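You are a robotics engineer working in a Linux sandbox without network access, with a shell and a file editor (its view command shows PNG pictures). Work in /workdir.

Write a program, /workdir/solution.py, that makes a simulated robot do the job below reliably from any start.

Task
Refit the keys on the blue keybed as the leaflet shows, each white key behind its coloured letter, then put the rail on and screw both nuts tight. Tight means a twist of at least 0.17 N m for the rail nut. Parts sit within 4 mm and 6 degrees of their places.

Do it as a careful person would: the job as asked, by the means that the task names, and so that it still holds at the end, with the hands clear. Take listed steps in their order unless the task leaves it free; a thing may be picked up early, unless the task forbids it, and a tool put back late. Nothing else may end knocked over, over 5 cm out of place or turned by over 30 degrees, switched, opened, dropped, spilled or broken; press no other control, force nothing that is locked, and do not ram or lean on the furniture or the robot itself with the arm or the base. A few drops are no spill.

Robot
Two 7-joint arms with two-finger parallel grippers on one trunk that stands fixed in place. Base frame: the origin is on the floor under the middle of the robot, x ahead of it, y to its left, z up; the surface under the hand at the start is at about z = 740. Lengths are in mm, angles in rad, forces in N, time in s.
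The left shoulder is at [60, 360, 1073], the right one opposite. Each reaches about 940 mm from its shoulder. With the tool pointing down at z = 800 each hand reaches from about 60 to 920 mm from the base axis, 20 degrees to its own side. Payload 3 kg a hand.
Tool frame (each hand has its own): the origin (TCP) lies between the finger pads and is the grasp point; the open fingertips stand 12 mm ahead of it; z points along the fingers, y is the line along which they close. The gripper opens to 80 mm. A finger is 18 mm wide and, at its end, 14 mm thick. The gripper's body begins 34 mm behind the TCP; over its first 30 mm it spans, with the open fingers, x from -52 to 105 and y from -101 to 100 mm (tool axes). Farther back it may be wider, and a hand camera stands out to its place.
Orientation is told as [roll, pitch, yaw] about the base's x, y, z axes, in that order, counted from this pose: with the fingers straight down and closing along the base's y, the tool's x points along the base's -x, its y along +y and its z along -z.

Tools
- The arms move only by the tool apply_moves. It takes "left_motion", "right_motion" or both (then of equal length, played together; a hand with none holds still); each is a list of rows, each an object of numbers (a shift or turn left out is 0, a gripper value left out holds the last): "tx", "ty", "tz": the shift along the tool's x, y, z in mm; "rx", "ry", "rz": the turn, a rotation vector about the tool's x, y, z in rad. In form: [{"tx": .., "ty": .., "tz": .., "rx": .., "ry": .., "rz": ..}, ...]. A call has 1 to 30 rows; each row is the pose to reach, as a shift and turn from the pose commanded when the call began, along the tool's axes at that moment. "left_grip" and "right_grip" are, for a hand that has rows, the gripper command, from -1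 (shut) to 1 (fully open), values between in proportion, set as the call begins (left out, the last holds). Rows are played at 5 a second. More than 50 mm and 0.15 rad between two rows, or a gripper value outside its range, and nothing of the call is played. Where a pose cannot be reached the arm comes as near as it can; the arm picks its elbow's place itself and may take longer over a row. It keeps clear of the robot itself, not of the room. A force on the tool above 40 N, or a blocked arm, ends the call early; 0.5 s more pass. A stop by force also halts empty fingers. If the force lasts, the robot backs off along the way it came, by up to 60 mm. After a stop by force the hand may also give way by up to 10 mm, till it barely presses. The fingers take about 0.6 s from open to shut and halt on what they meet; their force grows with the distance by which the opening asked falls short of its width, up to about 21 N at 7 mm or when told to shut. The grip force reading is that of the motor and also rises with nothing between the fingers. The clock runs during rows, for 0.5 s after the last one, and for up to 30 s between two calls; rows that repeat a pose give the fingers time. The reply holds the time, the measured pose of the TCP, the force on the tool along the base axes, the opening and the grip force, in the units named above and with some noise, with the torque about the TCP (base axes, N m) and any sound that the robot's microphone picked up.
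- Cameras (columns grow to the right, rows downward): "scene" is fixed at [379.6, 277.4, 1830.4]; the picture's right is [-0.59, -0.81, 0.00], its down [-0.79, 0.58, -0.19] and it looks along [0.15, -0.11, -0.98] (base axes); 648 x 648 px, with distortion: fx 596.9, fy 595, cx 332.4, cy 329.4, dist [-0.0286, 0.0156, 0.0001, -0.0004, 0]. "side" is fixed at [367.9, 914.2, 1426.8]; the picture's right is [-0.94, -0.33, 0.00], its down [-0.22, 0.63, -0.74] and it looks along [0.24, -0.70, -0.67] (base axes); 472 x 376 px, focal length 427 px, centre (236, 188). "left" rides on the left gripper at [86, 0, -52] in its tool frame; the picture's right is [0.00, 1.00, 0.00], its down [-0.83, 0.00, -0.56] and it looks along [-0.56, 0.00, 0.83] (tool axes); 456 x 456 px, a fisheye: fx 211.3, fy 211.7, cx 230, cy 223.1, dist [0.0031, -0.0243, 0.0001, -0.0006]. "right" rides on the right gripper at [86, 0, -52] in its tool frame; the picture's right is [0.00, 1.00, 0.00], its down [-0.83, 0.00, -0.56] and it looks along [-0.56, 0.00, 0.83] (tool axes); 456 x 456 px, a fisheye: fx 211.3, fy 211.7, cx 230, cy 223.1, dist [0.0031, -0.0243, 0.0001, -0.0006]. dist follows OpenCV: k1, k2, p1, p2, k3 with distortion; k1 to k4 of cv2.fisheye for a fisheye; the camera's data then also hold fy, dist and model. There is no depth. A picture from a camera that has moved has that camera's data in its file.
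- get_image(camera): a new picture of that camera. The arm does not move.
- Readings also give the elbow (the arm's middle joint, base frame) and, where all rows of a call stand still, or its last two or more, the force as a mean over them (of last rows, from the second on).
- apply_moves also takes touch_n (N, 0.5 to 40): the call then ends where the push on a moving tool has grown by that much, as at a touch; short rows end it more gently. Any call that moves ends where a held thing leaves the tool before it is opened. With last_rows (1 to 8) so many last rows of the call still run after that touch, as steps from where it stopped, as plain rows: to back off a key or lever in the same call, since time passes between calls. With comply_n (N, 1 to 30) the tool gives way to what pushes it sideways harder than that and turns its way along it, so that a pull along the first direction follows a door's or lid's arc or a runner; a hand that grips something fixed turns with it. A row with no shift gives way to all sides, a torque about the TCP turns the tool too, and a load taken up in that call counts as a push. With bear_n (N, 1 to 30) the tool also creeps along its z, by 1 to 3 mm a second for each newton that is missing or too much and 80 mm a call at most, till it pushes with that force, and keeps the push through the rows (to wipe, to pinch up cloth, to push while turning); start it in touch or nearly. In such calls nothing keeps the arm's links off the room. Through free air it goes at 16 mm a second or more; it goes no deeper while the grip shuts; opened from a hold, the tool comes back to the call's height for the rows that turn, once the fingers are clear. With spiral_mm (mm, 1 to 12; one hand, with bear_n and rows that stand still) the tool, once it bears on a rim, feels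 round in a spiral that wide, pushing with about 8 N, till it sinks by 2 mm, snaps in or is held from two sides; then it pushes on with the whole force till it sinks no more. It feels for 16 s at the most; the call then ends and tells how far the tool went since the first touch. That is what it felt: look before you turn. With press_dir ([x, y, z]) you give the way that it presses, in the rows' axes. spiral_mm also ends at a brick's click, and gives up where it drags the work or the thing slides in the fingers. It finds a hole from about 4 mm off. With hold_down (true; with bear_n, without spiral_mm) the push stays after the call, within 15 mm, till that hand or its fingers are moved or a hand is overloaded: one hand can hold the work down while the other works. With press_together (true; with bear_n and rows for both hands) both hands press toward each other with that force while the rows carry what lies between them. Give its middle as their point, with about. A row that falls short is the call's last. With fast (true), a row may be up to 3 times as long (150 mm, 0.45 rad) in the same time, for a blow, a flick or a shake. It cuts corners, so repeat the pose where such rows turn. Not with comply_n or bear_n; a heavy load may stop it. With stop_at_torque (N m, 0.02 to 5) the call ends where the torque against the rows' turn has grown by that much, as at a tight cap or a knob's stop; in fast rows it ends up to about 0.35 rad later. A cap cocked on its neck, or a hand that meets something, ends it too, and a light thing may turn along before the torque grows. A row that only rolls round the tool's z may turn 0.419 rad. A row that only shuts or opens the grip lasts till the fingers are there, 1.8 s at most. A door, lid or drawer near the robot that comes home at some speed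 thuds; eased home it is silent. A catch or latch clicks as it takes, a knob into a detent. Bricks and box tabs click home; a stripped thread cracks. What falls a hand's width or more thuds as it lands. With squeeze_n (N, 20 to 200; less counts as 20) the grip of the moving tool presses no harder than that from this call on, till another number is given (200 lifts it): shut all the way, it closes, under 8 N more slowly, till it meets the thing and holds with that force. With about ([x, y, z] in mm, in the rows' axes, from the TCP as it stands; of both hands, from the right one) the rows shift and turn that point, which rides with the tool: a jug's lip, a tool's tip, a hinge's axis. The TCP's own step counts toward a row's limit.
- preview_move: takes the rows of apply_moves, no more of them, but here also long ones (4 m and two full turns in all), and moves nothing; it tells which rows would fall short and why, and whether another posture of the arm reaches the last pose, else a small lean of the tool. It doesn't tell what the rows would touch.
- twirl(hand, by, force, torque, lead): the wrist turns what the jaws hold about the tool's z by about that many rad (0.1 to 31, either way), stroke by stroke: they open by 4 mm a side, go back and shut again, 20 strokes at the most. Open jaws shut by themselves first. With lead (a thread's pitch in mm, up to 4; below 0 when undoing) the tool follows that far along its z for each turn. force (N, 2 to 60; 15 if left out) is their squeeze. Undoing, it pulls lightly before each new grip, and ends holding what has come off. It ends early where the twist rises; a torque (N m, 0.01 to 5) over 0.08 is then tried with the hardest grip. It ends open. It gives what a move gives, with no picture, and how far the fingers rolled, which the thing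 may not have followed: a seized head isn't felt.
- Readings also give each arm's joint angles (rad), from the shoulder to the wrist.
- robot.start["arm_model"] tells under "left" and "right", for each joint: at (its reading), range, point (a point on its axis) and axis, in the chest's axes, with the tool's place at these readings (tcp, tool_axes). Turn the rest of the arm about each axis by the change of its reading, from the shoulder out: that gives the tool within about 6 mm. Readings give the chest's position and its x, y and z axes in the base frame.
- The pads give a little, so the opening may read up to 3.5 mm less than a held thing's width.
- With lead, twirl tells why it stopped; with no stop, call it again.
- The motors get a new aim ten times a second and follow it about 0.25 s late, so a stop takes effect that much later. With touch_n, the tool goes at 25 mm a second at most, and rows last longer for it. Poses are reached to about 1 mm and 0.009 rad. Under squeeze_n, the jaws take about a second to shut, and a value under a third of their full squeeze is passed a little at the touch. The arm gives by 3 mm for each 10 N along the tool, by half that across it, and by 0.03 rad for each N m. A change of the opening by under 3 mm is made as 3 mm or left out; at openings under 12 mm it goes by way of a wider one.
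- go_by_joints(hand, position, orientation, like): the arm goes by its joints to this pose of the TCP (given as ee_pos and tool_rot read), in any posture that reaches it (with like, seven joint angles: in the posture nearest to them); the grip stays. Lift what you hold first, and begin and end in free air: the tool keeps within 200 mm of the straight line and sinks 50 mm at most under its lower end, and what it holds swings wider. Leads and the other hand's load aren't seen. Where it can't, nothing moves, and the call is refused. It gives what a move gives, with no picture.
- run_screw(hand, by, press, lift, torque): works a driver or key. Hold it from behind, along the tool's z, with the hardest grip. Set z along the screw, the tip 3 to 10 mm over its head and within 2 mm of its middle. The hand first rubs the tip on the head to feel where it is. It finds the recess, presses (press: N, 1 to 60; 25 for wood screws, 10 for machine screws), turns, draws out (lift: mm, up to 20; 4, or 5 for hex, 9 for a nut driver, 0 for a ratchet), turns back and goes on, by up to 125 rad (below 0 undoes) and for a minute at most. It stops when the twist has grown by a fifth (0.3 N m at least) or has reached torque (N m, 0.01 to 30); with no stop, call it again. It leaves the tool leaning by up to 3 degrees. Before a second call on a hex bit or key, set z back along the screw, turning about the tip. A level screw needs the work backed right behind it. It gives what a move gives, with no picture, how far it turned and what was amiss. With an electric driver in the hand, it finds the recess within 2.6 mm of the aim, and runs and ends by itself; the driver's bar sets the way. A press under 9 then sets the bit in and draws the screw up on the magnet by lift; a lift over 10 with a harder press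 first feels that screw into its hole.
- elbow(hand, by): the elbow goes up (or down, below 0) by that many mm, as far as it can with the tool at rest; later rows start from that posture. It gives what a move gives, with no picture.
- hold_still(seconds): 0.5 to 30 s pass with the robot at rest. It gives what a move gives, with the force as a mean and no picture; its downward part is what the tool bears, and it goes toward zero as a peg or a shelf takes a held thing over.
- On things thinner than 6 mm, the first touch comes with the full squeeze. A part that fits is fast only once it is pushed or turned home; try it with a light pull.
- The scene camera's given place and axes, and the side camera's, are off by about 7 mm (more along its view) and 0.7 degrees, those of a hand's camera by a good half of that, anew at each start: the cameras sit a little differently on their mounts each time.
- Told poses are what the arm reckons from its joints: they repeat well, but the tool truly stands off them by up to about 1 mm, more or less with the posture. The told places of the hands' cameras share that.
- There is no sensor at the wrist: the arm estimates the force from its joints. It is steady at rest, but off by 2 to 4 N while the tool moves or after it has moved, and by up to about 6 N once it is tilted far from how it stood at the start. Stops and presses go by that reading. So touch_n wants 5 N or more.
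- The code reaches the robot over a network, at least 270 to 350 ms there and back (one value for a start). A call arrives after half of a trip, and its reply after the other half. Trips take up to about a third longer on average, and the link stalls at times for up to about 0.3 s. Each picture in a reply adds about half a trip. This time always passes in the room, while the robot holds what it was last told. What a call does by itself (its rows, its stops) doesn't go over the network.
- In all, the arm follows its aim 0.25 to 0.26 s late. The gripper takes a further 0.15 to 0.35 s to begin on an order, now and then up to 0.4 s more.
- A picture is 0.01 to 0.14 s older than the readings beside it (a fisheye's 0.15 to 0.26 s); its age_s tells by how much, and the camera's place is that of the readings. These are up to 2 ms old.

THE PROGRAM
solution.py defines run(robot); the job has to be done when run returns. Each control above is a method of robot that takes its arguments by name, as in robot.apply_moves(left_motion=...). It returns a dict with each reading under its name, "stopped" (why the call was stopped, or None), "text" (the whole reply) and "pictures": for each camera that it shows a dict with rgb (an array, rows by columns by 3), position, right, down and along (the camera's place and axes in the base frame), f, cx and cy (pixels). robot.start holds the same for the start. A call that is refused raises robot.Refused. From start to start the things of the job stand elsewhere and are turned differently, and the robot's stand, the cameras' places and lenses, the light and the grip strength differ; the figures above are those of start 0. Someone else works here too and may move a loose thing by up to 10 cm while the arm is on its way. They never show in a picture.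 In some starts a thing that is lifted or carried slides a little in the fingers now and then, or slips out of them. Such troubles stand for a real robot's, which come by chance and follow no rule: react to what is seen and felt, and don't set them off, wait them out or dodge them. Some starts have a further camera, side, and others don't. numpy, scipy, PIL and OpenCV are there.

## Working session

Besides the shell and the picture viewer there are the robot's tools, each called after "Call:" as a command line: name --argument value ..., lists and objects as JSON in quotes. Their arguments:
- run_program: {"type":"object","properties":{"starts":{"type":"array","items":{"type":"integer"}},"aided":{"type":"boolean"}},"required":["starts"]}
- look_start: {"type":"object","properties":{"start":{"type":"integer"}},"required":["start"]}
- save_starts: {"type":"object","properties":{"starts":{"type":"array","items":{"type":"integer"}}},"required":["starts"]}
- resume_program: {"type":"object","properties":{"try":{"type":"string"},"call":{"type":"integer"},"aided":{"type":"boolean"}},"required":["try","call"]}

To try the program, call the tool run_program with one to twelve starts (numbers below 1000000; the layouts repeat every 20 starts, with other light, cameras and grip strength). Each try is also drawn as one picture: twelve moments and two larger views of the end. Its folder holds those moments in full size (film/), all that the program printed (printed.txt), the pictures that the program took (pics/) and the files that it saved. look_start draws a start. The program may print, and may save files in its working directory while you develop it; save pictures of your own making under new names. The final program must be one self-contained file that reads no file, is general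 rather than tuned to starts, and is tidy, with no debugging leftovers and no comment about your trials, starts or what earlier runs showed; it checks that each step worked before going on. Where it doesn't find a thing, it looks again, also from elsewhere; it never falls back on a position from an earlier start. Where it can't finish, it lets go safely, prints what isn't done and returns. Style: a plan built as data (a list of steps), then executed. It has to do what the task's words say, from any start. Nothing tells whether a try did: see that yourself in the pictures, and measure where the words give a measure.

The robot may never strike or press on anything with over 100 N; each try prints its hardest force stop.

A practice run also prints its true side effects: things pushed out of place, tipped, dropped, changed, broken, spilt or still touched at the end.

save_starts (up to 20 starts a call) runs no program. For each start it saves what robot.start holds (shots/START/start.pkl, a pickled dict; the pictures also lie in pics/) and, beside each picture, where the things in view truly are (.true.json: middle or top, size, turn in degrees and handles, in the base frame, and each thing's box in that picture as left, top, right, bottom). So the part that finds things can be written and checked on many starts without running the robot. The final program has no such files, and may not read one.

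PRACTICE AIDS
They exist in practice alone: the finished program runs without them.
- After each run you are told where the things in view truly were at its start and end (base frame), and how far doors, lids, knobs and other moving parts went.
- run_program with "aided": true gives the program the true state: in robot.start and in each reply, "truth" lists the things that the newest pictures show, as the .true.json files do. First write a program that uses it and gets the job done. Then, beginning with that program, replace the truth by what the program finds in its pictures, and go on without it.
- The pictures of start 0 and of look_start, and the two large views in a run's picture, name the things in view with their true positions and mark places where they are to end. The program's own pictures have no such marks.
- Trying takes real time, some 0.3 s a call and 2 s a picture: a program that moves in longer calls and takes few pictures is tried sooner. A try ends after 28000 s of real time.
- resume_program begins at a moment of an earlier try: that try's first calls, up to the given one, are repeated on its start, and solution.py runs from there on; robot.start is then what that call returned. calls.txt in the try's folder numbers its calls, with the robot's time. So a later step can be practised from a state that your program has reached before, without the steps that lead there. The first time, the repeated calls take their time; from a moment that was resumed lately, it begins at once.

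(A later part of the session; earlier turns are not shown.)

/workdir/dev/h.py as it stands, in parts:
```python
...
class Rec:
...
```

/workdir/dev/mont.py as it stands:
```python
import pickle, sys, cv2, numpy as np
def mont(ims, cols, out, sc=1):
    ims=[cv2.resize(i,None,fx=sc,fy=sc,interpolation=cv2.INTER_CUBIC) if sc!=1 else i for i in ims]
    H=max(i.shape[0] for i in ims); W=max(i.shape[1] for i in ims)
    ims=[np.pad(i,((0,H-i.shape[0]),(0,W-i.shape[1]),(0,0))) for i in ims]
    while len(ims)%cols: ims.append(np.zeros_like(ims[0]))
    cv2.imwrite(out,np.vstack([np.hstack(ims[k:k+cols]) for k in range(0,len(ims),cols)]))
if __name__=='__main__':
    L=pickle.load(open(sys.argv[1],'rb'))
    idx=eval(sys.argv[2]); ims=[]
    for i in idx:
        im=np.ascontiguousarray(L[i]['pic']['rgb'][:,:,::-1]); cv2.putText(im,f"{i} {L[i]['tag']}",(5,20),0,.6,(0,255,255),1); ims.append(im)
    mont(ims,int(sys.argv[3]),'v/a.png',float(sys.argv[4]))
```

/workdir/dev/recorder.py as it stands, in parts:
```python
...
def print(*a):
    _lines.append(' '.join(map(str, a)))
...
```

Call:
run_program --starts '[39,24,33,21,22,27,20,34]' --aided true

```text
start 39: the program ran to its end; ended at 529 s after 285 calls; force stops 0; side effects: none; picture: runs/013_start39/film.png
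truly, at the start (base frame, mm): blue keybed middle [601.0, 149.0, 781.0], turned -97.0 degrees; red dot key middle [514.0, -130.0, 759.0], turned -91.0 degrees; black key middle [546.0, 520.0, 764.0], turned -90.0 degrees; orange dot key middle [520.0, 473.0, 759.0], turned -90.0 degrees; black key middle [540.0, -84.0, 764.0], turned -91.0 degrees; yellow dot key middle [520.0, 332.0, 759.0], turned -90.0 degrees; green dot key middle [500.0, -286.0, 759.0], turned -113.0 degrees; black key middle [546.0, 379.0, 764.0], turned -90.0 degrees; teal dot key middle [520.0, 567.0, 759.0], turned -90.0 degrees; black key middle [538.0, -225.0, 764.0], turned -91.0 degrees; blue dot key middle [515.0, -36.0, 759.0], turned -91.0 degrees; black key middle [674.0, -101.0, 764.0], turned -1.0 degrees; purple dot key middle [513.0, -177.0, 759.0], turned -91.0 degrees; pink dot key middle [520.0, 426.0, 759.0], turned -90.0 degrees; key rail middle [680.0, 450.0, 763.0], turned -90.0 degrees; rail nut middle [672.0, -217.0, 756.0], turned -91.0 degrees
truly, at the end (base frame, mm): blue keybed middle [601.0, 150.0, 781.0], turned -97.0 degrees; red dot key middle [618.0, 231.0, 777.0], turned -97.0 degrees; black key middle [643.0, 218.0, 782.0], turned -97.0 degrees; orange dot key middle [615.0, 208.0, 777.0], turned -97.0 degrees; black key middle [557.0, -41.0, 755.0], turned 61.0 degrees; yellow dot key middle [612.0, 184.0, 777.0], turned -97.0 degrees; green dot key middle [610.0, 161.0, 777.0], turned -97.0 degrees; black key middle [566.0, 308.0, 755.0], turned 72.0 degrees; teal dot key middle [607.0, 138.0, 777.0], turned -97.0 degrees; black key middle [640.0, 190.0, 782.0], turned -97.0 degrees; blue dot key middle [605.0, 114.0, 777.0], turned -97.0 degrees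; black key middle [635.0, 149.0, 782.0], turned -97.0 degrees; purple dot key middle [601.0, 91.0, 777.0], turned -97.0 degrees; pink dot key middle [598.0, 68.0, 777.0], turned -97.0 degrees; key rail middle [680.0, 450.0, 763.0], turned -90.0 degrees; rail nut middle [672.0, -217.0, 756.0], turned -91.0 degrees
ngers
fit the black key D sharp: the part is not where it was
fit the black key G sharp: the part cannot be taken where it lies
fit the black key G sharp: the part cannot be taken where it lies
fit the black key G sharp: the part cannot be taken where it lies
fit the black key G sharp: the part cannot be taken where it lies
fit the black key G sharp: the part cannot be taken where it lies
fit the black key G sharp: the part cannot be taken where it lies
fit the black key G sharp: the part cannot be taken where it lies
fit the black key G sharp: the part cannot be taken where it lies
Not done: fit the black key G sharp; fit the black key A sharp; check the keys; put the rail on; put the left 
real 712 cpu 96

start 24: the program ran to its end; ended at 793 s after 400 calls; force stops 0; side effects: none; picture: runs/013_start24/film.png
truly, at the start (base frame, mm): blue keybed middle [748.0, -15.0, 781.0], turned -92.0 degrees; red dot key middle [670.0, -277.0, 759.0], turned -90.0 degrees; black key middle [671.0, 379.0, 764.0], turned -87.0 degrees; orange dot key middle [647.0, 331.0, 759.0], turned -87.0 degrees; black key middle [696.0, -230.0, 764.0], turned -90.0 degrees; yellow dot key middle [653.0, 190.0, 759.0], turned -87.0 degrees; green dot key middle [670.0, -418.0, 759.0], turned -90.0 degrees; black key middle [677.0, 238.0, 764.0], turned -87.0 degrees; teal dot key middle [643.0, 425.0, 759.0], turned -87.0 degrees; black key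 middle [696.0, -371.0, 764.0], turned -90.0 degrees; blue dot key middle [670.0, -183.0, 759.0], turned -90.0 degrees; black key middle [830.0, -244.0, 764.0], turned 0.0 degrees; purple dot key middle [670.0, -324.0, 759.0], turned -90.0 degrees; pink dot key middle [649.0, 284.0, 759.0], turned -87.0 degrees; key rail middle [808.0, 314.0, 763.0], turned -87.0 degrees; rail nut middle [830.0, -360.0, 756.0], turned -90.0 degrees
truly, at the end (base frame, mm): blue keybed middle [721.0, -16.0, 781.0], turned -88.0 degrees; red dot key middle [725.0, 66.0, 777.0], turned -88.0 degrees; black key middle [752.0, 58.0, 782.0], turned -88.0 degrees; orange dot key middle [726.0, 43.0, 777.0], turned -88.0 degrees; black key middle [755.0, -38.0, 782.0], turned -88.0 degrees; yellow dot key middle [726.0, 19.0, 777.0], turned -88.0 degrees; green dot key middle [727.0, -4.0, 777.0], turned -88.0 degrees; black key middle [752.0, 30.0, 782.0], turned -88.0 degrees; teal dot key middle [728.0, -28.0, 777.0], turned -88.0 degrees; black key middle [754.0, -12.0, 782.0], turned -88.0 degrees; blue dot key middle [730.0, -51.0, 777.0], turned -88.0 degrees; black key middle [756.0, -65.0, 782.0], turned -88.0 degrees; purple dot key middle [731.0, -75.0, 777.0], turned -88.0 degrees; pink dot key middle [731.0, -99.0, 777.0], turned -88.0 degrees; key rail middle [810.0, 315.0, 763.0], turned -88.0 degrees; rail nut middle [830.0, -360.0, 756.0], turned -90.0 degrees
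put the rail on: the part is not to be seen in the fingers
put the rail on: the part is not to be seen in the fingers
put the rail on: the part is not to be seen in the fingers
put the rail on: the part is not between the fingers
put the rail on: the part is not to be seen in the fingers
put the rail on: the part is not to be seen in the fingers
put the rail on: the part is not between the fingers
put the rail on: the part is not between the fingers
Not done: put the rail on; put the left nut on; put the right nut on; screw the left nut tight; screw the righ
real 987 cpu 86

start 33: the program ran to its end; ended at 528 s after 216 calls; force stops 0; side effects: none; picture: runs/013_start33/film.png
truly, at the start (base frame, mm): blue keybed middle [738.0, 111.0, 781.0], turned -93.0 degrees; red dot key middle [672.0, -179.0, 759.0], turned -92.0 degrees; black key middle [696.0, 470.0, 764.0], turned -90.0 degrees; orange dot key middle [670.0, 423.0, 759.0], turned -90.0 degrees; black key middle [701.0, -134.0, 764.0], turned -92.0 degrees; yellow dot key middle [670.0, 282.0, 759.0], turned -90.0 degrees; green dot key middle [666.0, -320.0, 759.0], turned -92.0 degrees; black key middle [696.0, 329.0, 764.0], turned -90.0 degrees; teal dot key middle [704.0, 532.0, 759.0], turned -87.0 degrees; black key middle [694.0, -274.0, 764.0], turned -92.0 degrees; blue dot key middle [677.0, -85.0, 759.0], turned -92.0 degrees; black key middle [834.0, -154.0, 764.0], turned -2.0 degrees; purple dot key middle [670.0, -226.0, 759.0], turned -92.0 degrees; pink dot key middle [670.0, 376.0, 759.0], turned -90.0 degrees; key rail middle [830.0, 400.0, 763.0], turned -90.0 degrees; rail nut middle [829.0, -270.0, 756.0], turned -92.0 degrees
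truly, at the end (base frame, mm): blue keybed middle [714.0, 110.0, 781.0], turned -104.0 degrees; red dot key middle [668.0, -183.0, 759.0], turned -91.0 degrees; black key middle [696.0, 470.0, 764.0], turned -90.0 degrees; orange dot key middle [670.0, 423.0, 759.0], turned -90.0 degrees; black key middle [701.0, -134.0, 764.0], turned -92.0 degrees; yellow dot key middle [670.0, 282.0, 759.0], turned -90.0 degrees; green dot key middle [666.0, -320.0, 759.0], turned -92.0 degrees; black key middle [696.0, 329.0, 764.0], turned -90.0 degrees; teal dot key middle [704.0, 532.0, 759.0], turned -87.0 degrees; black key middle [694.0, -274.0, 764.0], turned -92.0 degrees; blue dot key middle [677.0, -85.0, 759.0], turned -92.0 degrees; black key middle [834.0, -154.0, 764.0], turned -2.0 degrees; purple dot key middle [670.0, -226.0, 759.0], turned -92.0 degrees; pink dot key middle [670.0, 376.0, 759.0], turned -90.0 degrees; key rail middle [830.0, 400.0, 763.0], turned -90.0 degrees; rail nut middle [829.0, -270.0, 756.0], turned -92.0 degrees
fit the white key C: the part is not to be seen in the fingers
fit the white key C: the part is not to be seen in the fingers
fit the white key C: the part is not to be seen in the fingers
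fit the white key C: the part is not to be seen in the fingers
fit the white key C: the part is not to be seen in the fingers
fit the white key C: the part is not to be seen in the fingers
fit the white key C: the part slipped out of the fingers
fit the white key C: the part is not to be seen in the fingers
Not done: fit the white key C; fit the white key D; fit the white key E; fit the white key F; fit the white ke
real 813 cpu 134

start 21: the program ran to its end; ended at 1164 s after 421 calls; force stops 0; side effects: none; picture: runs/013_start21/film.png
truly, at the start (base frame, mm): blue keybed middle [749.0, 195.0, 781.0], turned -95.0 degrees; red dot key middle [670.0, -77.0, 759.0], turned -90.0 degrees; black key middle [671.0, 578.0, 764.0], turned -88.0 degrees; orange dot key middle [647.0, 531.0, 759.0], turned -88.0 degrees; black key middle [696.0, -30.0, 764.0], turned -90.0 degrees; yellow dot key middle [651.0, 390.0, 759.0], turned -88.0 degrees; green dot key middle [670.0, -218.0, 759.0], turned -90.0 degrees; black key middle [675.0, 437.0, 764.0], turned -88.0 degrees; teal dot key middle [644.0, 625.0, 759.0], turned -88.0 degrees; black key middle [696.0, -171.0, 764.0], turned -90.0 degrees; blue dot key middle [670.0, 17.0, 759.0], turned -90.0 degrees; black key middle [830.0, -44.0, 764.0], turned 0.0 degrees; purple dot key middle [670.0, -124.0, 759.0], turned -90.0 degrees; pink dot key middle [648.0, 484.0, 759.0], turned -88.0 degrees; key rail middle [807.0, 512.0, 763.0], turned -88.0 degrees; rail nut middle [830.0, -160.0, 756.0], turned -90.0 degrees
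truly, at the end (base frame, mm): blue keybed middle [733.0, 196.0, 781.0], turned -101.0 degrees; red dot key middle [758.0, 275.0, 777.0], turned -101.0 degrees; black key middle [781.0, 261.0, 782.0], turned -101.0 degrees; orange dot key middle [753.0, 252.0, 777.0], turned -101.0 degrees; black key middle [766.0, 193.0, 782.0], turned -101.0 degrees; yellow dot key middle [748.0, 230.0, 777.0], turned -101.0 degrees; green dot key middle [743.0, 207.0, 777.0], turned -101.0 degrees; black key middle [775.0, 233.0, 782.0], turned -101.0 degrees; teal dot key middle [739.0, 184.0, 777.0], turned -101.0 degrees; black key middle [762.0, 167.0, 782.0], turned -101.0 degrees; blue dot key middle [734.0, 161.0, 777.0], turned -101.0 degrees; black key middle [756.0, 141.0, 782.0], turned -101.0 degrees; purple dot key middle [728.0, 138.0, 777.0], turned -101.0 degrees; pink dot key middle [724.0, 114.0, 777.0], turned -101.0 degrees; key rail middle [813.0, 180.0, 805.0], turned -101.0 degrees; rail nut middle [835.0, 286.0, 818.0], turned -143.0 degrees

real 1653 cpu 81

start 22: the program ran to its end; ended at 640 s after 355 calls; force stops 0; side effects: none; picture: runs/013_start22/film.png
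truly, at the start (base frame, mm): blue keybed middle [651.0, 1.0, 781.0], turned -96.0 degrees; red dot key middle [570.0, -277.0, 759.0], turned -90.0 degrees; black key middle [596.0, 371.0, 764.0], turned -90.0 degrees; orange dot key middle [570.0, 324.0, 759.0], turned -90.0 degrees; black key middle [596.0, -230.0, 764.0], turned -90.0 degrees; yellow dot key middle [570.0, 183.0, 759.0], turned -90.0 degrees; green dot key middle [572.0, -420.0, 759.0], turned 83.0 degrees; black key middle [596.0, 230.0, 764.0], turned -90.0 degrees; teal dot key middle [570.0, 418.0, 759.0], turned -90.0 degrees; black key middle [596.0, -371.0, 764.0], turned -90.0 degrees; blue dot key middle [570.0, -183.0, 759.0], turned -90.0 degrees; black key middle [730.0, -244.0, 764.0], turned 0.0 degrees; purple dot key middle [570.0, -324.0, 759.0], turned -90.0 degrees; pink dot key middle [570.0, 277.0, 759.0], turned -90.0 degrees; key rail middle [730.0, 300.0, 763.0], turned -90.0 degrees; rail nut middle [730.0, -360.0, 756.0], turned -90.0 degrees
truly, at the end (base frame, mm): blue keybed middle [651.0, 1.0, 781.0], turned -96.0 degrees; red dot key middle [667.0, 82.0, 777.0], turned -95.0 degrees; black key middle [692.0, 70.0, 782.0], turned -96.0 degrees; orange dot key middle [664.0, 58.0, 777.0], turned -96.0 degrees; black key middle [680.0, -53.0, 782.0], turned -95.0 degrees; yellow dot key middle [662.0, 35.0, 777.0], turned -96.0 degrees; green dot key middle [659.0, 12.0, 777.0], turned -96.0 degrees; black key middle [688.0, 42.0, 782.0], turned -96.0 degrees; teal dot key middle [657.0, -12.0, 777.0], turned -95.0 degrees; black key middle [681.0, -26.0, 782.0], turned -96.0 degrees; blue dot key middle [654.0, -35.0, 777.0], turned -95.0 degrees; black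 key middle [684.0, 1.0, 782.0], turned -96.0 degrees; purple dot key middle [652.0, -58.0, 777.0], turned -95.0 degrees; pink dot key middle [650.0, -82.0, 777.0], turned -96.0 degrees; key rail middle [733.0, -8.0, 805.0], turned -95.0 degrees; rail nut middle [743.0, 100.0, 824.0], turned -61.0 degrees
put the right nut on: the part is not where it was
put the right nut on: the part is not where it was
put the right nut on: the part is not where it was
put the right nut on: the part is not where it was
put the right nut on: the part is not where it was
put the right nut on: the part is not where it was
put the right nut on: the part is not where it was
put the right nut on: the part is not where it was
Not done: put the right nut on; screw the left nut tight; screw the right nut tight; check all parts
real 880 cpu 74

start 27: the program ran to its end; ended at 1066 s after 466 calls; force stops 0; side effects: none; picture: runs/013_start27/film.png
truly, at the start (base frame, mm): blue keybed middle [587.0, 197.0, 781.0], turned 8.0 degrees; red dot key middle [510.0, -78.0, 759.0], turned -90.0 degrees; black key middle [529.0, 568.0, 764.0], turned -90.0 degrees; orange dot key middle [503.0, 521.0, 759.0], turned -90.0 degrees; black key middle [536.0, -31.0, 764.0], turned -90.0 degrees; yellow dot key middle [504.0, 380.0, 759.0], turned -90.0 degrees; green dot key middle [509.0, -219.0, 759.0], turned -90.0 degrees; black key middle [530.0, 427.0, 764.0], turned -90.0 degrees; teal dot key middle [503.0, 615.0, 759.0], turned -90.0 degrees; black key middle [536.0, -172.0, 764.0], turned -90.0 degrees; blue dot key middle [510.0, 16.0, 759.0], turned -90.0 degrees; black key middle [670.0, -46.0, 764.0], turned 0.0 degrees; purple dot key middle [510.0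, -125.0, 759.0], turned -90.0 degrees; pink dot key middle [504.0, 474.0, 759.0], turned -90.0 degrees; key rail middle [663.0, 498.0, 763.0], turned -90.0 degrees; rail nut middle [670.0, -162.0, 756.0], turned -90.0 degrees
truly, at the end (base frame, mm): blue keybed middle [584.0, 195.0, 781.0], turned 9.0 degrees; red dot key middle [501.0, 189.0, 777.0], turned 9.0 degrees; black key middle [575.0, 229.0, 782.0], turned 9.0 degrees; orange dot key middle [525.0, 192.0, 777.0], turned 10.0 degrees; black key middle [628.0, 237.0, 782.0], turned 10.0 degrees; yellow dot key middle [548.0, 196.0, 777.0], turned 9.0 degrees; green dot key middle [571.0, 200.0, 777.0], turned 9.0 degrees; black key middle [602.0, 232.0, 782.0], turned 10.0 degrees; teal dot key middle [594.0, 204.0, 777.0], turned 10.0 degrees; black key middle [534.0, 221.0, 782.0], turned 10.0 degrees; blue dot key middle [617.0, 208.0, 777.0], turned 9.0 degrees; black key middle [506.0, 217.0, 782.0], turned 10.0 degrees; purple dot key middle [640.0, 213.0, 777.0], turned 9.0 degrees; pink dot key middle [664.0, 216.0, 777.0], turned 9.0 degrees; key rail middle [571.0, 276.0, 805.0], turned 9.0 degrees; rail nut middle [464.0, 259.0, 818.0], turned -83.0 degrees
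 rail on: the part is not between the fingers
put the left nut on: the fingers met something beside the part
screw the right nut tight: the left arm cannot reach its aim
screw the right nut tight: the left arm cannot reach its aim
screw the right nut tight: the left arm cannot reach its aim
screw the right nut tight: the left arm cannot reach its aim
screw the right nut tight: the left arm cannot reach its aim
screw the right nut tight: the left arm cannot reach its aim
screw the right nut tight: the left arm cannot reach its aim
screw the right nut tight: the left arm cannot reach its aim
clear the hands: the left arm cannot reach its aim
Not done: screw the right nut tight; check all parts
real 1482 cpu 85

start 20: the program ran to its end; ended at 1046 s after 407 calls; force stops 0; side effects: none; picture: runs/013_start20/film.png
truly, at the start (base frame, mm): blue keybed middle [689.0, 141.0, 781.0], turned -94.0 degrees; red dot key middle [620.0, -127.0, 759.0], turned -90.0 degrees; black key middle [631.0, 516.0, 764.0], turned -91.0 degrees; orange dot key middle [604.0, 470.0, 759.0], turned -91.0 degrees; black key middle [646.0, -80.0, 764.0], turned -90.0 degrees; yellow dot key middle [600.0, 329.0, 759.0], turned -91.0 degrees; green dot key middle [620.0, -268.0, 759.0], turned -90.0 degrees; black key middle [627.0, 375.0, 764.0], turned -91.0 degrees; teal dot key middle [640.0, 581.0, 759.0], turned -90.0 degrees; black key middle [646.0, -221.0, 764.0], turned -90.0 degrees; blue dot key middle [643.0, -31.0, 759.0], turned 85.0 degrees; black key middle [780.0, -94.0, 764.0], turned 0.0 degrees; purple dot key middle [609.0, -168.0, 759.0], turned 88.0 degrees; pink dot key middle [603.0, 423.0, 759.0], turned -91.0 degrees; key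 rail middle [763.0, 442.0, 763.0], turned -91.0 degrees; rail nut middle [780.0, -210.0, 756.0], turned -90.0 degrees
truly, at the end (base frame, mm): blue keybed middle [689.0, 140.0, 781.0], turned -94.0 degrees; red dot key middle [701.0, 222.0, 777.0], turned -94.0 degrees; black key middle [728.0, 211.0, 782.0], turned -94.0 degrees; orange dot key middle [700.0, 199.0, 777.0], turned -94.0 degrees; black key middle [722.0, 141.0, 782.0], turned -94.0 degrees; yellow dot key middle [699.0, 175.0, 777.0], turned -94.0 degrees; green dot key middle [697.0, 151.0, 777.0], turned -94.0 degrees; black key middle [725.0, 183.0, 782.0], turned -94.0 degrees; teal dot key middle [695.0, 128.0, 777.0], turned -94.0 degrees; black key middle [721.0, 114.0, 782.0], turned -94.0 degrees; blue dot key middle [694.0, 105.0, 777.0], turned -94.0 degrees; black key middle [718.0, 88.0, 782.0], turned -94.0 degrees; purple dot key middle [691.0, 81.0, 777.0], turned -94.0 degrees; pink dot key middle [690.0, 58.0, 777.0], turned -94.0 degrees; key rail middle [771.0, 134.0, 805.0], turned -94.0 degrees; rail nut middle [779.0, 242.0, 818.0], turned -92.0 degrees
fit the black key G sharp: the fingers met something beside the part
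fit the black key G sharp: the part is not seen to sit on its seat
fit the black key A sharp: the part is not seen to sit on its seat
put the right nut on: the part is not seen to sit on its seat
real 1500 cpu 83

start 34: the program ran to its end; ended at 477 s after 214 calls; force stops 0; side effects: none; picture: runs/013_start34/film.png
truly, at the start (base frame, mm): blue keybed middle [704.0, 35.0, 781.0], turned -90.0 degrees; red dot key middle [598.0, -225.0, 759.0], turned -90.0 degrees; black key middle [643.0, 420.0, 764.0], turned -87.0 degrees; orange dot key middle [620.0, 371.0, 759.0], turned -87.0 degrees; black key middle [624.0, -178.0, 764.0], turned -90.0 degrees; yellow dot key middle [629.0, 230.0, 759.0], turned -87.0 degrees; green dot key middle [586.0, -372.0, 759.0], turned -75.0 degrees; black key middle [652.0, 279.0, 764.0], turned -87.0 degrees; teal dot key middle [615.0, 465.0, 759.0], turned -87.0 degrees; black key middle [625.0, -319.0, 764.0], turned -90.0 degrees; blue dot key middle [598.0, -131.0, 759.0], turned -90.0 degrees; black key middle [770.0, -202.0, 764.0], turned 91.0 degrees; purple dot key middle [599.0, -272.0, 759.0], turned -90.0 degrees; pink dot key middle [623.0, 324.0, 759.0], turned -87.0 degrees; key rail middle [781.0, 357.0, 763.0], turned -87.0 degrees; rail nut middle [759.0, -308.0, 756.0], turned -90.0 degrees
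truly, at the end (base frame, mm): blue keybed middle [704.0, 36.0, 781.0], turned -90.0 degrees; red dot key middle [711.0, 118.0, 777.0], turned -90.0 degrees; black key middle [643.0, 420.0, 764.0], turned -87.0 degrees; orange dot key middle [711.0, 95.0, 777.0], turned -90.0 degrees; black key middle [624.0, -178.0, 764.0], turned -90.0 degrees; yellow dot key middle [711.0, 71.0, 777.0], turned -90.0 degrees; green dot key middle [713.0, 48.0, 777.0], turned -90.0 degrees; black key middle [652.0, 279.0, 764.0], turned -87.0 degrees; teal dot key middle [713.0, 27.0, 790.0], turned -93.0 degrees; black key middle [625.0, -319.0, 764.0], turned -90.0 degrees; blue dot key middle [712.0, 1.0, 777.0], turned -90.0 degrees; black key middle [770.0, -202.0, 764.0], turned 91.0 degrees; purple dot key middle [599.0, -272.0, 759.0], turned -90.0 degrees; pink dot key middle [623.0, 324.0, 759.0], turned -87.0 degrees; key rail middle [781.0, 357.0, 763.0], turned -87.0 degrees; rail nut middle [759.0, -308.0, 756.0], turned -90.0 degrees
fit the white key F: the part slipped out of the fingers
fit the white key A: G seems to have come off its seat
fit the white key G: the part is not where it was
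fit the white key G: the part is not where it was
fit the white key G: the part is not to be seen
fit the white key G: the part cannot be taken where it lies
fit the white key G: the part cannot be taken where it lies
fit the white key G: the part cannot be taken where it lies
fit the white key G: the part cannot be taken where it lies
Not done: fit the white key G; fit the white key B; fit the white key high C; fit the black key C sharp; fit t
real 758 cpu 132
```

```bash
cd /workdir; cp -r src src_013; cat dev/lg.sh dev/cs.py dev/vw.py; grep -n -A42 "fit the black key C sharp 0" runs/013_start39/log.txt | cut -c1-190
```

```text
# usage: lg.sh run from-pattern [n]
sed -n "/$2/,\$p" /workdir/runs/$1/log.txt | grep -v "found False" | head -${3:-40} | sed -E 's/stopped in row ([0-9]+) \((left|right) hand\): /r\1 /; s/; the commanded pose[^[]*/ /; s/the force on the tool changed by as much as was asked/touch/; s/ +/ /g; s/\[ /[/g; s/-?0\.00?[0-9]? /0 /g' | cut -c1-150
# usage: cs.py run:k ... -> montage of track cases redone with the present code (crop round the thing)
from h import *
ims=[]; R={}
for a in sys.argv[1:]:
    run,k=a.split(':'); r=R.setdefault(run,None) or Rec(run); R[run]=r
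    t,others,V,c=r.case(int(k))
    for v,i in zip(V,c['views']): v.camera.gain=r.log['views'][i]['gain']
    b=Bench(); b.bed=next((o for o in others if o.shape is BED),t); b.loose=[o for o in others+[t] if o.shape is not BED]
    p0=t.place; ok=b.track(t,V,c['doubt']); print(a,c['by'],ok,round(t.match,2),offset(p0,t.place).round(2))
    im=draw(V[0],[t],others,sc=2,gain=1.5); px=V[0].project(t.skin()).clip(0,455)*2
    m=((px.min(0)+px.max(0))/2).astype(int).clip(225,912-225); im=im[m[1]-225:m[1]+225,m[0]-225:m[0]+225].copy()
    cv2.putText(im,a[-8:],(5,20),0,0.7,(0,255,255),2); ims.append(im)
n=min(3,len(ims))
while len(ims)%n: ims.append(ims[0]*0)
cv2.imwrite('/workdir/v/a.png',np.vstack([np.hstack(ims[i:i+n]) for i in range(0,len(ims),n)]))
# usage: vw.py run i j k ... -> montage of those views
from h import *
r=Rec(sys.argv[1]); ims=[]
for a in sys.argv[2:]:
    v=r.view(int(a)); im=bright(v,1,1.3); im=cv2.resize(im,(456,456)); cv2.putText(im,a,(5,20),0,0.7,(0,255,255),2); ims.append(im)
while len(ims)%min(3,len(ims)): ims.append(ims[0]*0)
n=min(3,len(ims))
cv2.imwrite('/workdir/v/a.png',np.vstack([np.hstack(ims[i:i+n]) for i in range(0,len(ims),n)]))
97:fit the black key C sharp 0 379
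98-  pick left moved [ 0.139 -0.016 -0.073 -0.     0.     0.001] match 0.83 hold [  0.     3.   -34.1    0.     0.    -1.57] spare 239
99-  between [-0.447  0.392  0.178  0.     0.002 -0.002] 0.76
100-  held [ 0.301  0.989 -0.299  0.014 -0.001 -0.003] 0.86 bed [-0.026  0.273  0.25   0.001 -0.001 -0.003] 0.87
101-  held [-0.141 -0.192 -0.177  0.    -0.004 -0.001] 0.89 bed [ 0.18  -0.204 -0.129  0.001 -0.001  0.001] 0.87
102-  down: rise 10.3 left [ 0.4  0.1 -0.2] z 809.9 F [-0.4, -1.5, 1.3]
103-  seated True (np.float64(0.79), 7, np.float64(0.4)) bed 0.8
104-fit the black key D sharp 0 406
105-  pick left moved [ 0.029  0.34  -0.695 -0.001  0.001  0.   ] match 0.83 hold [  0.     3.   -34.1    0.     0.    -1.57] spare 212
106-  between [-0.253  0.176  0.082  0.    -0.004 -0.001] 0.77
107-  STOP left [589.8 282.8 839.6] stopped in row 6 (left hand): the held thing left the tool; the commanded pose is now the measured one [-2.1, -0.4, 0.0]
108-fit the black key D sharp: the part slipped out of the fingers
109-fit the black key D sharp 1 418
110-  look again [586.341 283.154 805.98 ]
111-  found False black [542.  43. 729.] 0.76 0.69
112-  found False black [670. 448. 752.] 0.96 0.99
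113-  found False black [687. 454. 740.] 0.89 0.97
114-  found True black [565. 323. 753.] 0.89 1.0
115-  found False black [565. 323. 753.] 0.89 1.0
116-  found False black [565. 323. 753.] 0.89 1.0
117-  found False black [680. 461. 748.] 0.83 0.97
118-  found False black [602.  99. 786.] 0.68 1.0
119-  found False black [607.  99. 786.] 0.67 1.0
120-  found False black [797. 465. 806.] 0.66 0.87
121-  found False black [565. 323. 753.] 0.64 1.0
122-  found False black [565. 323. 753.] 0.62 1.0
123-  found False black [565. 317. 761.] 0.59 0.88
124-  found False black [795. 466. 797.] 0.58 0.84
125-fit the black key D sharp: the part is not where it was
126-fit the black key D sharp 2 453
127-  look again [539.511 -84.323 747.13 ]
128-  found False black [ 674. -102.  746.] 0.88 0.84
129-  found True black [777.   4. 738.] 0.72 1.0
130-  found False black [ 674. -102.  746.] 0.68 0.82
131-  found False black [556. -46. 740.] 0.57 0.99
132-  pick left moved [-0.279 -0.326 -0.281 -0.001  0.002  0.005] match 0.76 hold [  0.     3.   -34.1    0.     0.    -1.57] spare 43
133-  between [-0.013  0.225 -0.167  0.002 -0.008 -0.002] 0.92
134-  held [-0.347  0.616 -0.452  0.011 -0.005 -0.003] 0.86 bed [ 0.096  0.307  0.229  0.002 -0.002 -0.   ] 0.81
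135-  down: rise 10.5 left [ 0.4 -0.6 -0.3] z 810.0 F [-3.1, -0.9, 1.4]
136-  seated True (np.float64(0.82), 8, np.float64(1.2)) bed 0.81
137-fit the black key F sharp 0 487
138-  pick right moved [-0.444  1.815  0.873  0.002 -0.001  0.012] match 0.95 hold [  0.    -9.   -34.1    0.     0.    -1.57] spare 136
139-  between [-0.334  0.626  0.5    0.002 -0.011  0.001] 0.77
```

```bash
cd /workdir; bash dev/lg.sh 013_start39 "F sharp 0" 24; cat > dev/tr.py <<'E'
# usage: tr.py run [pattern] -> list of track cases (failed ones, or those matching the step pattern)
from h import *
r=Rec(sys.argv[1])
for k,c in enumerate(r.tracks):
    if (len(sys.argv)>2 and sys.argv[2] in c['step']) or (len(sys.argv)==2 and not c['ok']):
        print(k,c['step'][-14:],c['by'],c['thing'][0],c['thing'][1][:3,3].round(),'views',c['views'],c['ok'],round(c['after'][3],2))
E
cd dev; python3 tr.py 013_start39 | head -20; cat > tu.py <<'E'
# usage: tu.py run name i j k -> truth of things with that name in those views
from h import *
r=Rec(sys.argv[1])
for a in sys.argv[3:]:
    print(a,[(t['centre'],t['yaw'],t.get('tilt')) for t in r.log['views'][int(a)]['truth'] if sys.argv[2] in t['name']])
E
python3 - <<'E'
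from h import *
r=Rec('013_start39')
for f in r.log['finds']: print(f['step'],f['views'],f['fallen'])
E
```

```text
fit the black key F sharp 0 487
 pick right moved [-0.444 1.815 0.873 0 0 0.012] match 0.95 hold [0. -9. -34.1 0. 0. -1.57] spare 136
 between [-0.334 0.626 0.5 0 -0.011 0.001] 0.77
 held [0.463 0.389 1.058 0 0 -0.005] 0.89 bed [-0.087 -0.314 -0.419 0 0 -0.003] 0.83
 down: rise 10.9 left [-0.6 0.4 -0.7] z 810.8 F [-0.1, -2.3, 1.7]
 seated True (np.float64(0.7), 5, np.float64(0.3)) bed 0.82
fit the black key G sharp 0 516
fit the black key G sharp: the part cannot be taken where it lies
fit the black key G sharp 1 516
fit the black key G sharp: the part cannot be taken where it lies
fit the black key G sharp 2 516
fit the black key G sharp: the part cannot be taken where it lies
fit the black key G sharp 3 516
fit the black key G sharp: the part cannot be taken where it lies
fit the black key G sharp 4 516
fit the black key G sharp: the part cannot be taken where it lies
fit the black key G sharp 5 516
fit the black key G sharp: the part cannot be taken where it lies
fit the black key G sharp 6 516
fit the black key G sharp: the part cannot be taken where it lies
fit the black key G sharp 7 516
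fit the black key G sharp: the part cannot be taken where it lies
 elbow [0.024, -0.471, -0.55, 2.627, -0.298, 0.944, -0.298] 
Not done: fit the black key G sharp; fit the black key A sharp; check the keys; put the rail on; put the left nut on; put the right nut on; screw the 
17 he white key F pick green [ 499. -287.  747.] views [26] False 0.59
64 ck key D sharp pick black [540. -84. 747.] views [73] False 0.09
68 ck key D sharp look_again black [540. -84. 747.] views [74, 75, 76] False 0.07
find the keybed and the parts [1, 2, 3, 4, 5, 6, 7, 8, 9, 10, 11, 12] False
fit the white key F [27, 28, 29] False
fit the white key B [44, 45, 46, 47, 48] False
fit the black key D sharp [68, 69, 70, 71, 72] False
fit the black key D sharp [68, 69, 70, 71, 72] True
fit the black key D sharp [74, 75, 76] False
```

```bash
cd /workdir/dev; python3 tu.py 013_start39 black 67 70 73 75; python3 vw.py 013_start39 70 71 72 73 74 75; grep -E "^ *[0-9]+" ../runs/013_start39/calls.txt | sed -n '225,250p' | cut -c1-110
```

```text
67 [([643.0, 218.0, 782.0], -97.0, 0), ([557.0, -41.0, 755.0], 58.0, 90), ([546.0, 379.0, 764.0], -90.0, 0), ([538.0, -225.0, 764.0], -91.0, 0), ([674.0, -101.0, 764.0], -1.0, 0)]
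70 [([643.0, 218.0, 782.0], -97.0, 0), ([557.0, -41.0, 755.0], 58.0, 90), ([566.0, 308.0, 755.0], 72.0, 90), ([538.0, -225.0, 764.0], -91.0, 0), ([674.0, -101.0, 764.0], -1.0, 0)]
73 [([643.0, 218.0, 782.0], -97.0, 0), ([557.0, -41.0, 755.0], 58.0, 90), ([566.0, 308.0, 755.0], 72.0, 90), ([538.0, -225.0, 764.0], -91.0, 0), ([674.0, -101.0, 764.0], -1.0, 0)]
75 [([643.0, 218.0, 782.0], -97.0, 0), ([557.0, -41.0, 755.0], 58.0, 90), ([566.0, 308.0, 755.0], 72.0, 90), ([538.0, -225.0, 764.0], -91.0, 0), ([674.0, -101.0, 764.0], -1.0, 0)]
225 405.9 s apply_moves
226 406.2 s get_image
227 409.2 s apply_moves
228 409.5 s get_image
229 411.4 s apply_moves
230 413.6 s apply_moves
231 413.9 s get_image
232 415.5 s apply_moves
233 417.9 s apply_moves
234 419.2 s apply_moves
235 420.7 s apply_moves
236 421.0 s get_image
237 422.9 s apply_moves
238 423.2 s get_image
239 427.0 s apply_moves
240 427.3 s get_image
241 429.7 s apply_moves
242 429.9 s get_image
243 432.3 s apply_moves
244 432.6 s get_image
245 453.2 s apply_moves
246 453.5 s get_image
247 455.9 s apply_moves
248 456.2 s get_image
249 458.6 s apply_moves
250 458.9 s get_image
```

View /workdir/v/a.png

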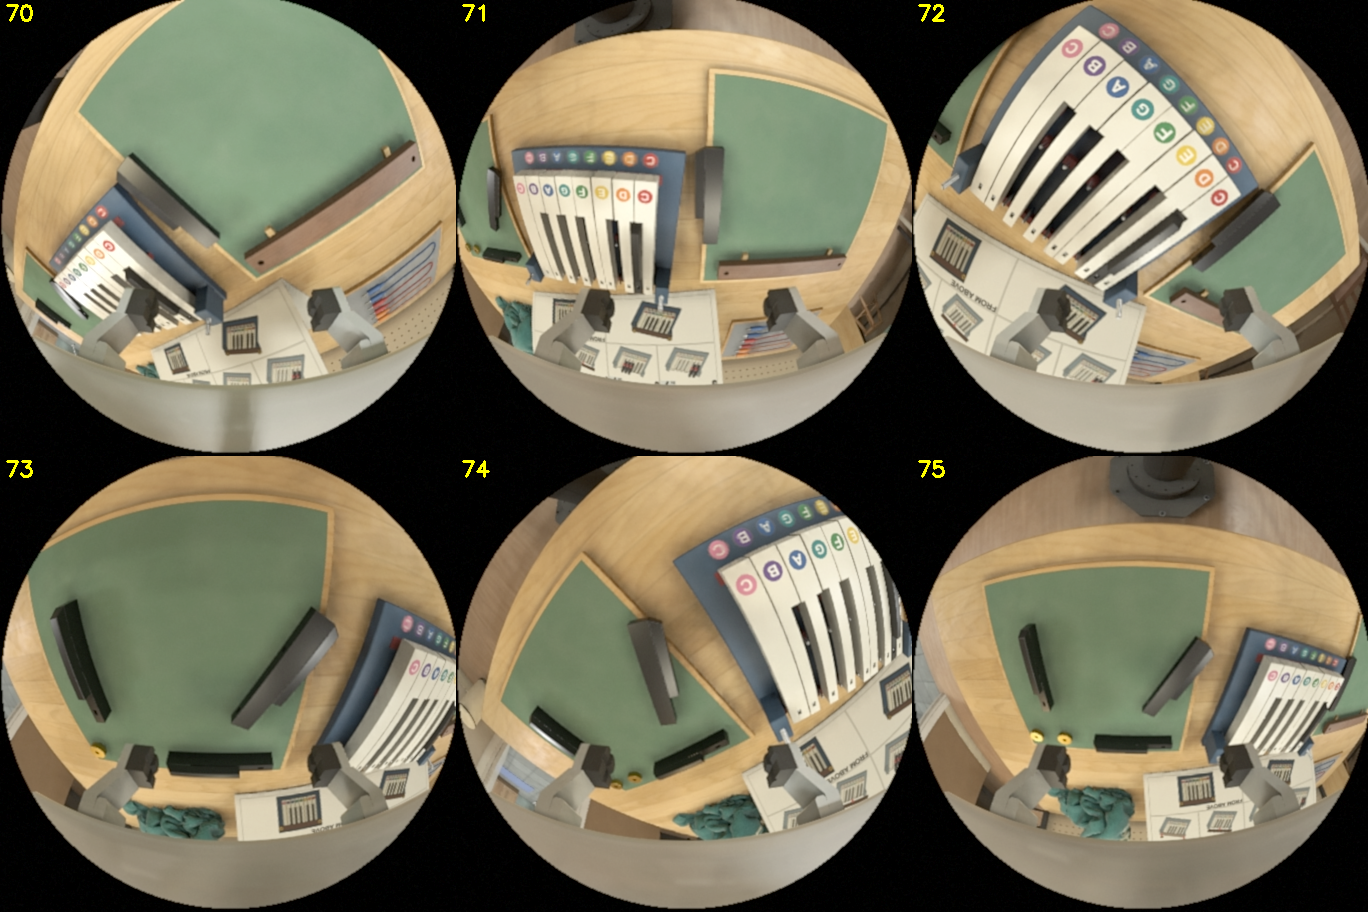

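```bash
cd /workdir/dev; cat > ev.py <<'E'
# usage: ev.py run -> when loose things truly moved or tilted (between views), other than onto the bed
from h import *
for run in sys.argv[1:]:
  r=Rec(run); prev={}; print(run)
  for i,v in enumerate(r.log['views']):
    if not v['truth']: continue
    now=[(t['name'],tuple(t['centre']),t['yaw'],t.get('tilt')) for t in v['truth']]
    for n in now:
        old=prev.setdefault(n[0],[])
        if not any(np.abs(np.subtract(o[1],n[1])).max()<4 and abs(o[3]-n[3])<8 for o in old):
            if i>12 and (n[3]>6 or n[1][2]<772 or 'keybed' in n[0]): print('  ',i,v['step'][-14:],n)
            old.append(n)
E
python3 ev.py 013_start{39,34,20,22,27,21,24,33} | cut -c1-110
```

```text
013_start39
   44 he white key B ('black key', (557.0, -41.0, 755.0), 59.0, 90)
   44 he white key B ('purple dot key', (551.0, 22.0, 750.0), -90.0, 0)
   52 he white key B ('purple dot key', (437.0, 87.0, 750.0), 0.0, 0)
   68 ck key D sharp ('black key', (566.0, 308.0, 755.0), 72.0, 90)
013_start34
   41 he white key A ('teal dot key', (713.0, 27.0, 790.0), -93.0, 9)
013_start20
   84 he left nut on ('rail nut', (689.0, -46.0, 756.0), -98.0, 0)
013_start22
013_start27
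   39 he white key B ('purple dot key', (533.0, -61.0, 759.0), -99.0, 0)
013_start21
   14 d within reach ('blue keybed', (733.0, 196.0, 781.0), -101.0, 0)
   70 ck key A sharp ('black key', (703.0, 2.0, 764.0), 91.0, 0)
   83 he left nut on ('rail nut', (743.0, 15.0, 756.0), -52.0, 0)
013_start24
   14 d within reach ('blue keybed', (727.0, -15.0, 781.0), -85.0, 0)
   16 d within reach ('blue keybed', (721.0, -16.0, 781.0), -88.0, 0)
013_start33
   14 d within reach ('blue keybed', (714.0, 110.0, 781.0), -104.0, 0)
```

```bash
cd /workdir/dev; bash lg.sh 013_start39 "key B 0" 30;  python3 vw.py 013_start39 43 46 47 49 50 51
```

```text
fit the white key B 0 254
 pick left moved [-0.599 1.047 -0.536 0 0. 0.001] match 0.98 hold [-5.04 10. -23.5 0. 0. -1.57] spare 87
 between [-0.181 -0.107 0.239 0. 0 -0. ] 0.89
 STOP left [557.8 82.8 818.6] r12 the held thing left the tool [-2.8, 0.6, 0.7]
fit the white key B: the part slipped out of the fingers
fit the white key B 1 267
 look again [547.989 88.54 795.124]
 found True white [550. 21. 737.] 0.96 0.91
 aside to [437.508 87.484 737.668] 0 quarters (0, np.float64(-0.015341368820758396)) left [0. -83. -23.5 0. 0. 1.57]
 pick left moved [0.281 1.012 0.358 0. -0. 0.001] match 0.98 hold [0. -83. -23.5 0. 0. 1.57] spare 120
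 between [0.575 -0.069 0.327 0 -0.015 -0.001] 0.88
 STOP left [437.7 5.1 761.3] r4 touch [-0.5, 0.4, -0.6]
 elbow [-0.206, -0.429, -0.325, 2.632, -0.168, 0.925, -0.403] 
 pick right moved [-1.339 -0.308 1.089 0 0 0.003] match 0.98 hold [-5.04 10. -23.5 0. 0. -1.57] spare 198
 between [-0.584 0.779 0.784 0 0 0. ] 0.98
 held [1.196 0.104 0.434 0 0 -0.009] 0.91 bed [-0.641 -0.74 0.616 -0. 0. -0.001] 0.82
 down: rise 11.0 left [0. -0. 0.4] z 799.1 F [-0.3, -2.8, 1.2]
 seated True (np.float64(0.98), 29, np.float64(1.5)) bed 0.79
fit the white key high C 0 341
 elbow [-0.138, -0.438, -0.393, 2.63, -0.202, 0.93, -0.37] 
 pick left moved [0.068 0.711 -0.511 0 0. -0. ] match 0.98 hold [0. 10. -23.5 0. 0. -1.57] spare 222
 between [-0.453 -0.087 0.414 0 0 -0.001] 0.98
 held [0.77 0.077 0.56 0 0 -0.004] 0.91 bed [0.043 0.702 -0.844 0 0 0.002] 0.78
 STOP left [607.7 66.5 807.8] r2 touch [0.0, -2.1, 0.5]
 down: rise 11.1 left [0.4 -0.3 -9. ] z 807.8 F [0.0, -2.1, 0.5]
 held [0 0.174 0.041 0 0 -0.001] 0.9 bed [0.076 0.013 0.209 -0. 0 0.001] 0.8
 down: rise 11.2 left [-0. 0. -0.4] z 799.4 F [-0.2, 0.4, 0.1]
 seated True (np.float64(0.98), 29, np.float64(1.8)) bed 0.81
fit the black key C sharp 0 379
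 pick left moved [0.139 -0.016 -0.073 -0. 0. 0.001] match 0.83 hold [0. 3. -34.1 0. 0. -1.57] spare 239
```

View /workdir/v/a.png

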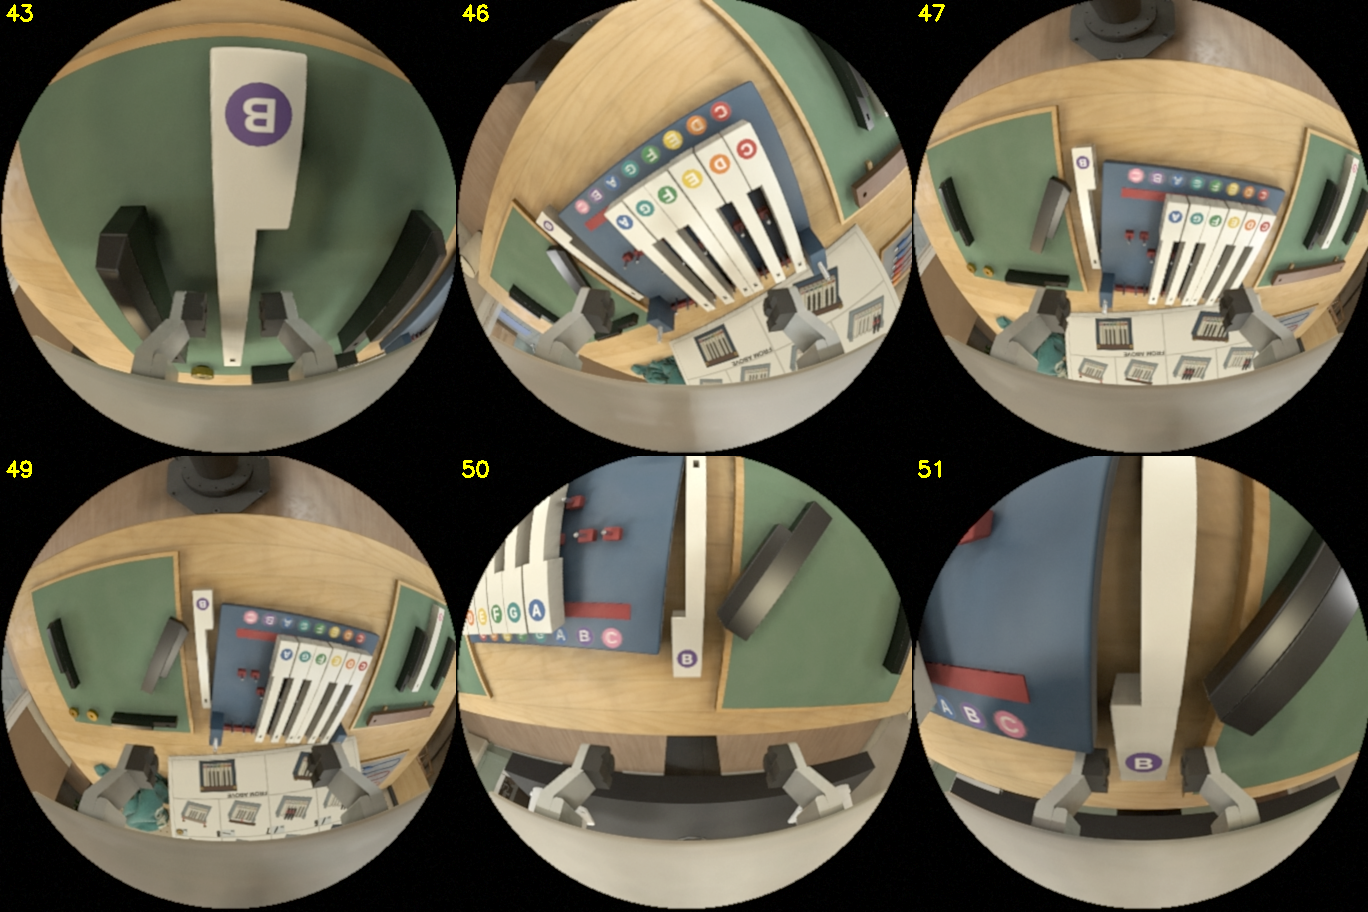

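```bash
cd /workdir/dev; bash lg.sh 013_start33 "within reach 0" 16; python3 tr.py 013_start33 | head -4; echo; bash lg.sh 013_start24 "rail on 0" 22; python3 tr.py 013_start24 | head; echo; bash lg.sh 013_start22 "right nut on 0" 9; python3 tr.py 013_start22 | head -3
```

```text
have the keybed within reach 0 56
 pull right nut 55 [0.5 -32.06 0 -0. 0. -0.18] right 20.0
 SHORT right [2.8 2.6 0.77 -0. 0. 0.01] [764. -12. 863.] [0.248, 0.899, 0.328, 1.365, -0.792, 0.721, -1.929]
 pulled [2.881 -24.908 -0.141 0 0 -0.197]
fit the white key C 0 123
 pick left moved [0.052 0.743 -0.35 0 0 -0. ] match 0.98 hold [4.7 -26. -24.82 -0.19 -0.19 -1.56] spare 39
 between [-0.057 0.197 0.459 0 0. -0. ] 0.79
 held [0. 0. 0. -0. -0. -0.] 0.61 bed [-0.011 0.282 -0.277 0 0 -0.002] 0.88
fit the white key C: the part is not to be seen in the fingers
fit the white key C 1 147
 STOP left [646.2 -174.4 772.7] r4 touch [1.6, 2.2, 2.8]
 look again [714.337 108.809 738.563]
 pick left moved [0.555 0.2 -0.159 0 0 0.001] match 0.98 hold [4.7 -26. -24.82 -0.19 -0.19 -1.56] spare 39
 between [-0.213 -0.231 0.329 0 0. -0.001] 0.83
 held [-0. 0. 0. 0. -0. -0.] 0.61 bed [0.375 -0.665 0.316 -0. 0. 0 ] 0.87
fit the white key C: the part is not to be seen in the fingers
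5 he white key C see_held red [740. 187. 795.] views [17] False 0.61
10 he white key C see_held red [743. 187. 794.] views [25] False 0.61
15 he white key C see_held red [740. 188. 793.] views [33] False 0.6
20 he white key C see_held red [742. 188. 795.] views [41] False 0.6

put the rail on 0 503
 elbow [-0.365, -0.412, -0.161, 2.628, -0.084, 0.92, -0.461] 
 pick left moved [-1.257 -1.034 -0.405 0 0 0.004] match 0.89 hold [0. -75. -15.25 0 0 -1.57] spare 52
 between [0.226 0.347 0.324 0.074 0 -3.136] 0.61
 held [0. -0. 0. -0. 0. 0.] 0.5 bed [0 -0.338 -0.027 0. -0. 0.001] 0.71
put the rail on: the part is not to be seen in the fingers
put the rail on 1 526
 STOP left [806.7 390.7 771.6] r4 touch [0.3, 0.5, -0.1]
 look again [721.72 -15.503 741.264]
 elbow [0.03, -0.463, -0.555, 2.618, -0.297, 0.941, -0.307] 
 pick left moved [-0.992 -0.756 0.046 0 0 -0.003] match 0.82 hold [0. -75. -15.25 0 0 -1.57] spare 52
 between [-0.046 0 0.971 0 0 0.003] 0.6
 held [0. 0. 0. -0. 0. -0.] 0.47 bed [0. -0.555 -0.283 0 0. -0.002] 0.66
put the rail on: the part is not to be seen in the fingers
put the rail on 2 571
 STOP left [805.3 388.8 771.5] r4 touch [0.1, 0.8, 0.7]
 look again [721.677 -15.577 741.057]
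 elbow [-0.168, -0.424, -0.358, 2.62, -0.182, 0.934, -0.387] 
 pick left moved [0.851 -0.516 0.258 0 0 -0.001] match 0.86 hold [0. -75. -15.25 0 0 -1.57] spare 53
 between [-0.137 0.244 0.662 0 0 0.002] 0.63
 held [0. -0. 0. 0. -0. 0.] 0.53 bed [-0.715 -0.414 0.237 0. -0. -0.002] 0.68
put the rail on: the part is not to be seen in the fingers
73 ut the rail on see_held rail [804. -13. 835.] views [73] False 0.5
78 ut the rail on see_held rail [805. -13. 831.] views [78] False 0.47
83 ut the rail on see_held rail [802. -13. 833.] views [83] False 0.53
87 ut the rail on pick rail [808. 314. 756.] views [87] False 0.58
91 ut the rail on see_held rail [803. -13. 834.] views [93] False 0.54
96 ut the rail on see_held rail [803. -13. 833.] views [98] False 0.45
100 ut the rail on pick rail [810. 315. 757.] views [102] False 0.59
103 ut the rail on pick rail [810. 315. 757.] views [107] False 0.59

put the right nut on 0 549
put the right nut on: the part is not where it was
put the right nut on 1 554
 look again [729.28 -415.475 747.873]
put the right nut on: the part is not where it was
put the right nut on 2 565
 look again [729.223 -414.851 747.934]
put the right nut on: the part is not where it was
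put the right nut on 3 577
0  and the parts find_leaflet leaflet [840.   1. 739.] views [0, 1, 2, 3, 4, 5, 6, 7, 8, 9, 10, 11, 12] False 0.27
81 e right nut on pick nut [ 729. -415.  748.] views [77] False 0.44
83 e right nut on pick nut [ 729. -415.  748.] views [81] False 0.47
```

```bash
cd /workdir/dev; sed -i 's/b.loose=\[o for o in others+\[t\] if o.shape is not BED\]/b.loose=[o for o in others+[t] if o.shape not in (BED,LEAFLET)]/' cs.py; python3 cs.py 013_start33:5 013_start24:73 013_start24:87 013_start22:81 013_start22:83 013_start24:100
```

```text
013_start33:5 see_held False 0.61 [ 0.  0.  0. -0. -0. -0.]
013_start24:73 see_held False 0.5 [ 0. -0.  0. -0.  0.  0.]
013_start24:87 pick False 0.58 [ 0.  0. -0. -0.  0. -0.]
013_start22:81 pick False 0.44 [-0.  0.  0. -0.  0.  0.]
013_start22:83 pick False 0.47 [ 0.  0.  0.  0. -0.  0.]
013_start24:100 pick False 0.59 [ 0. -0.  0.  0.  0.  0.]
```

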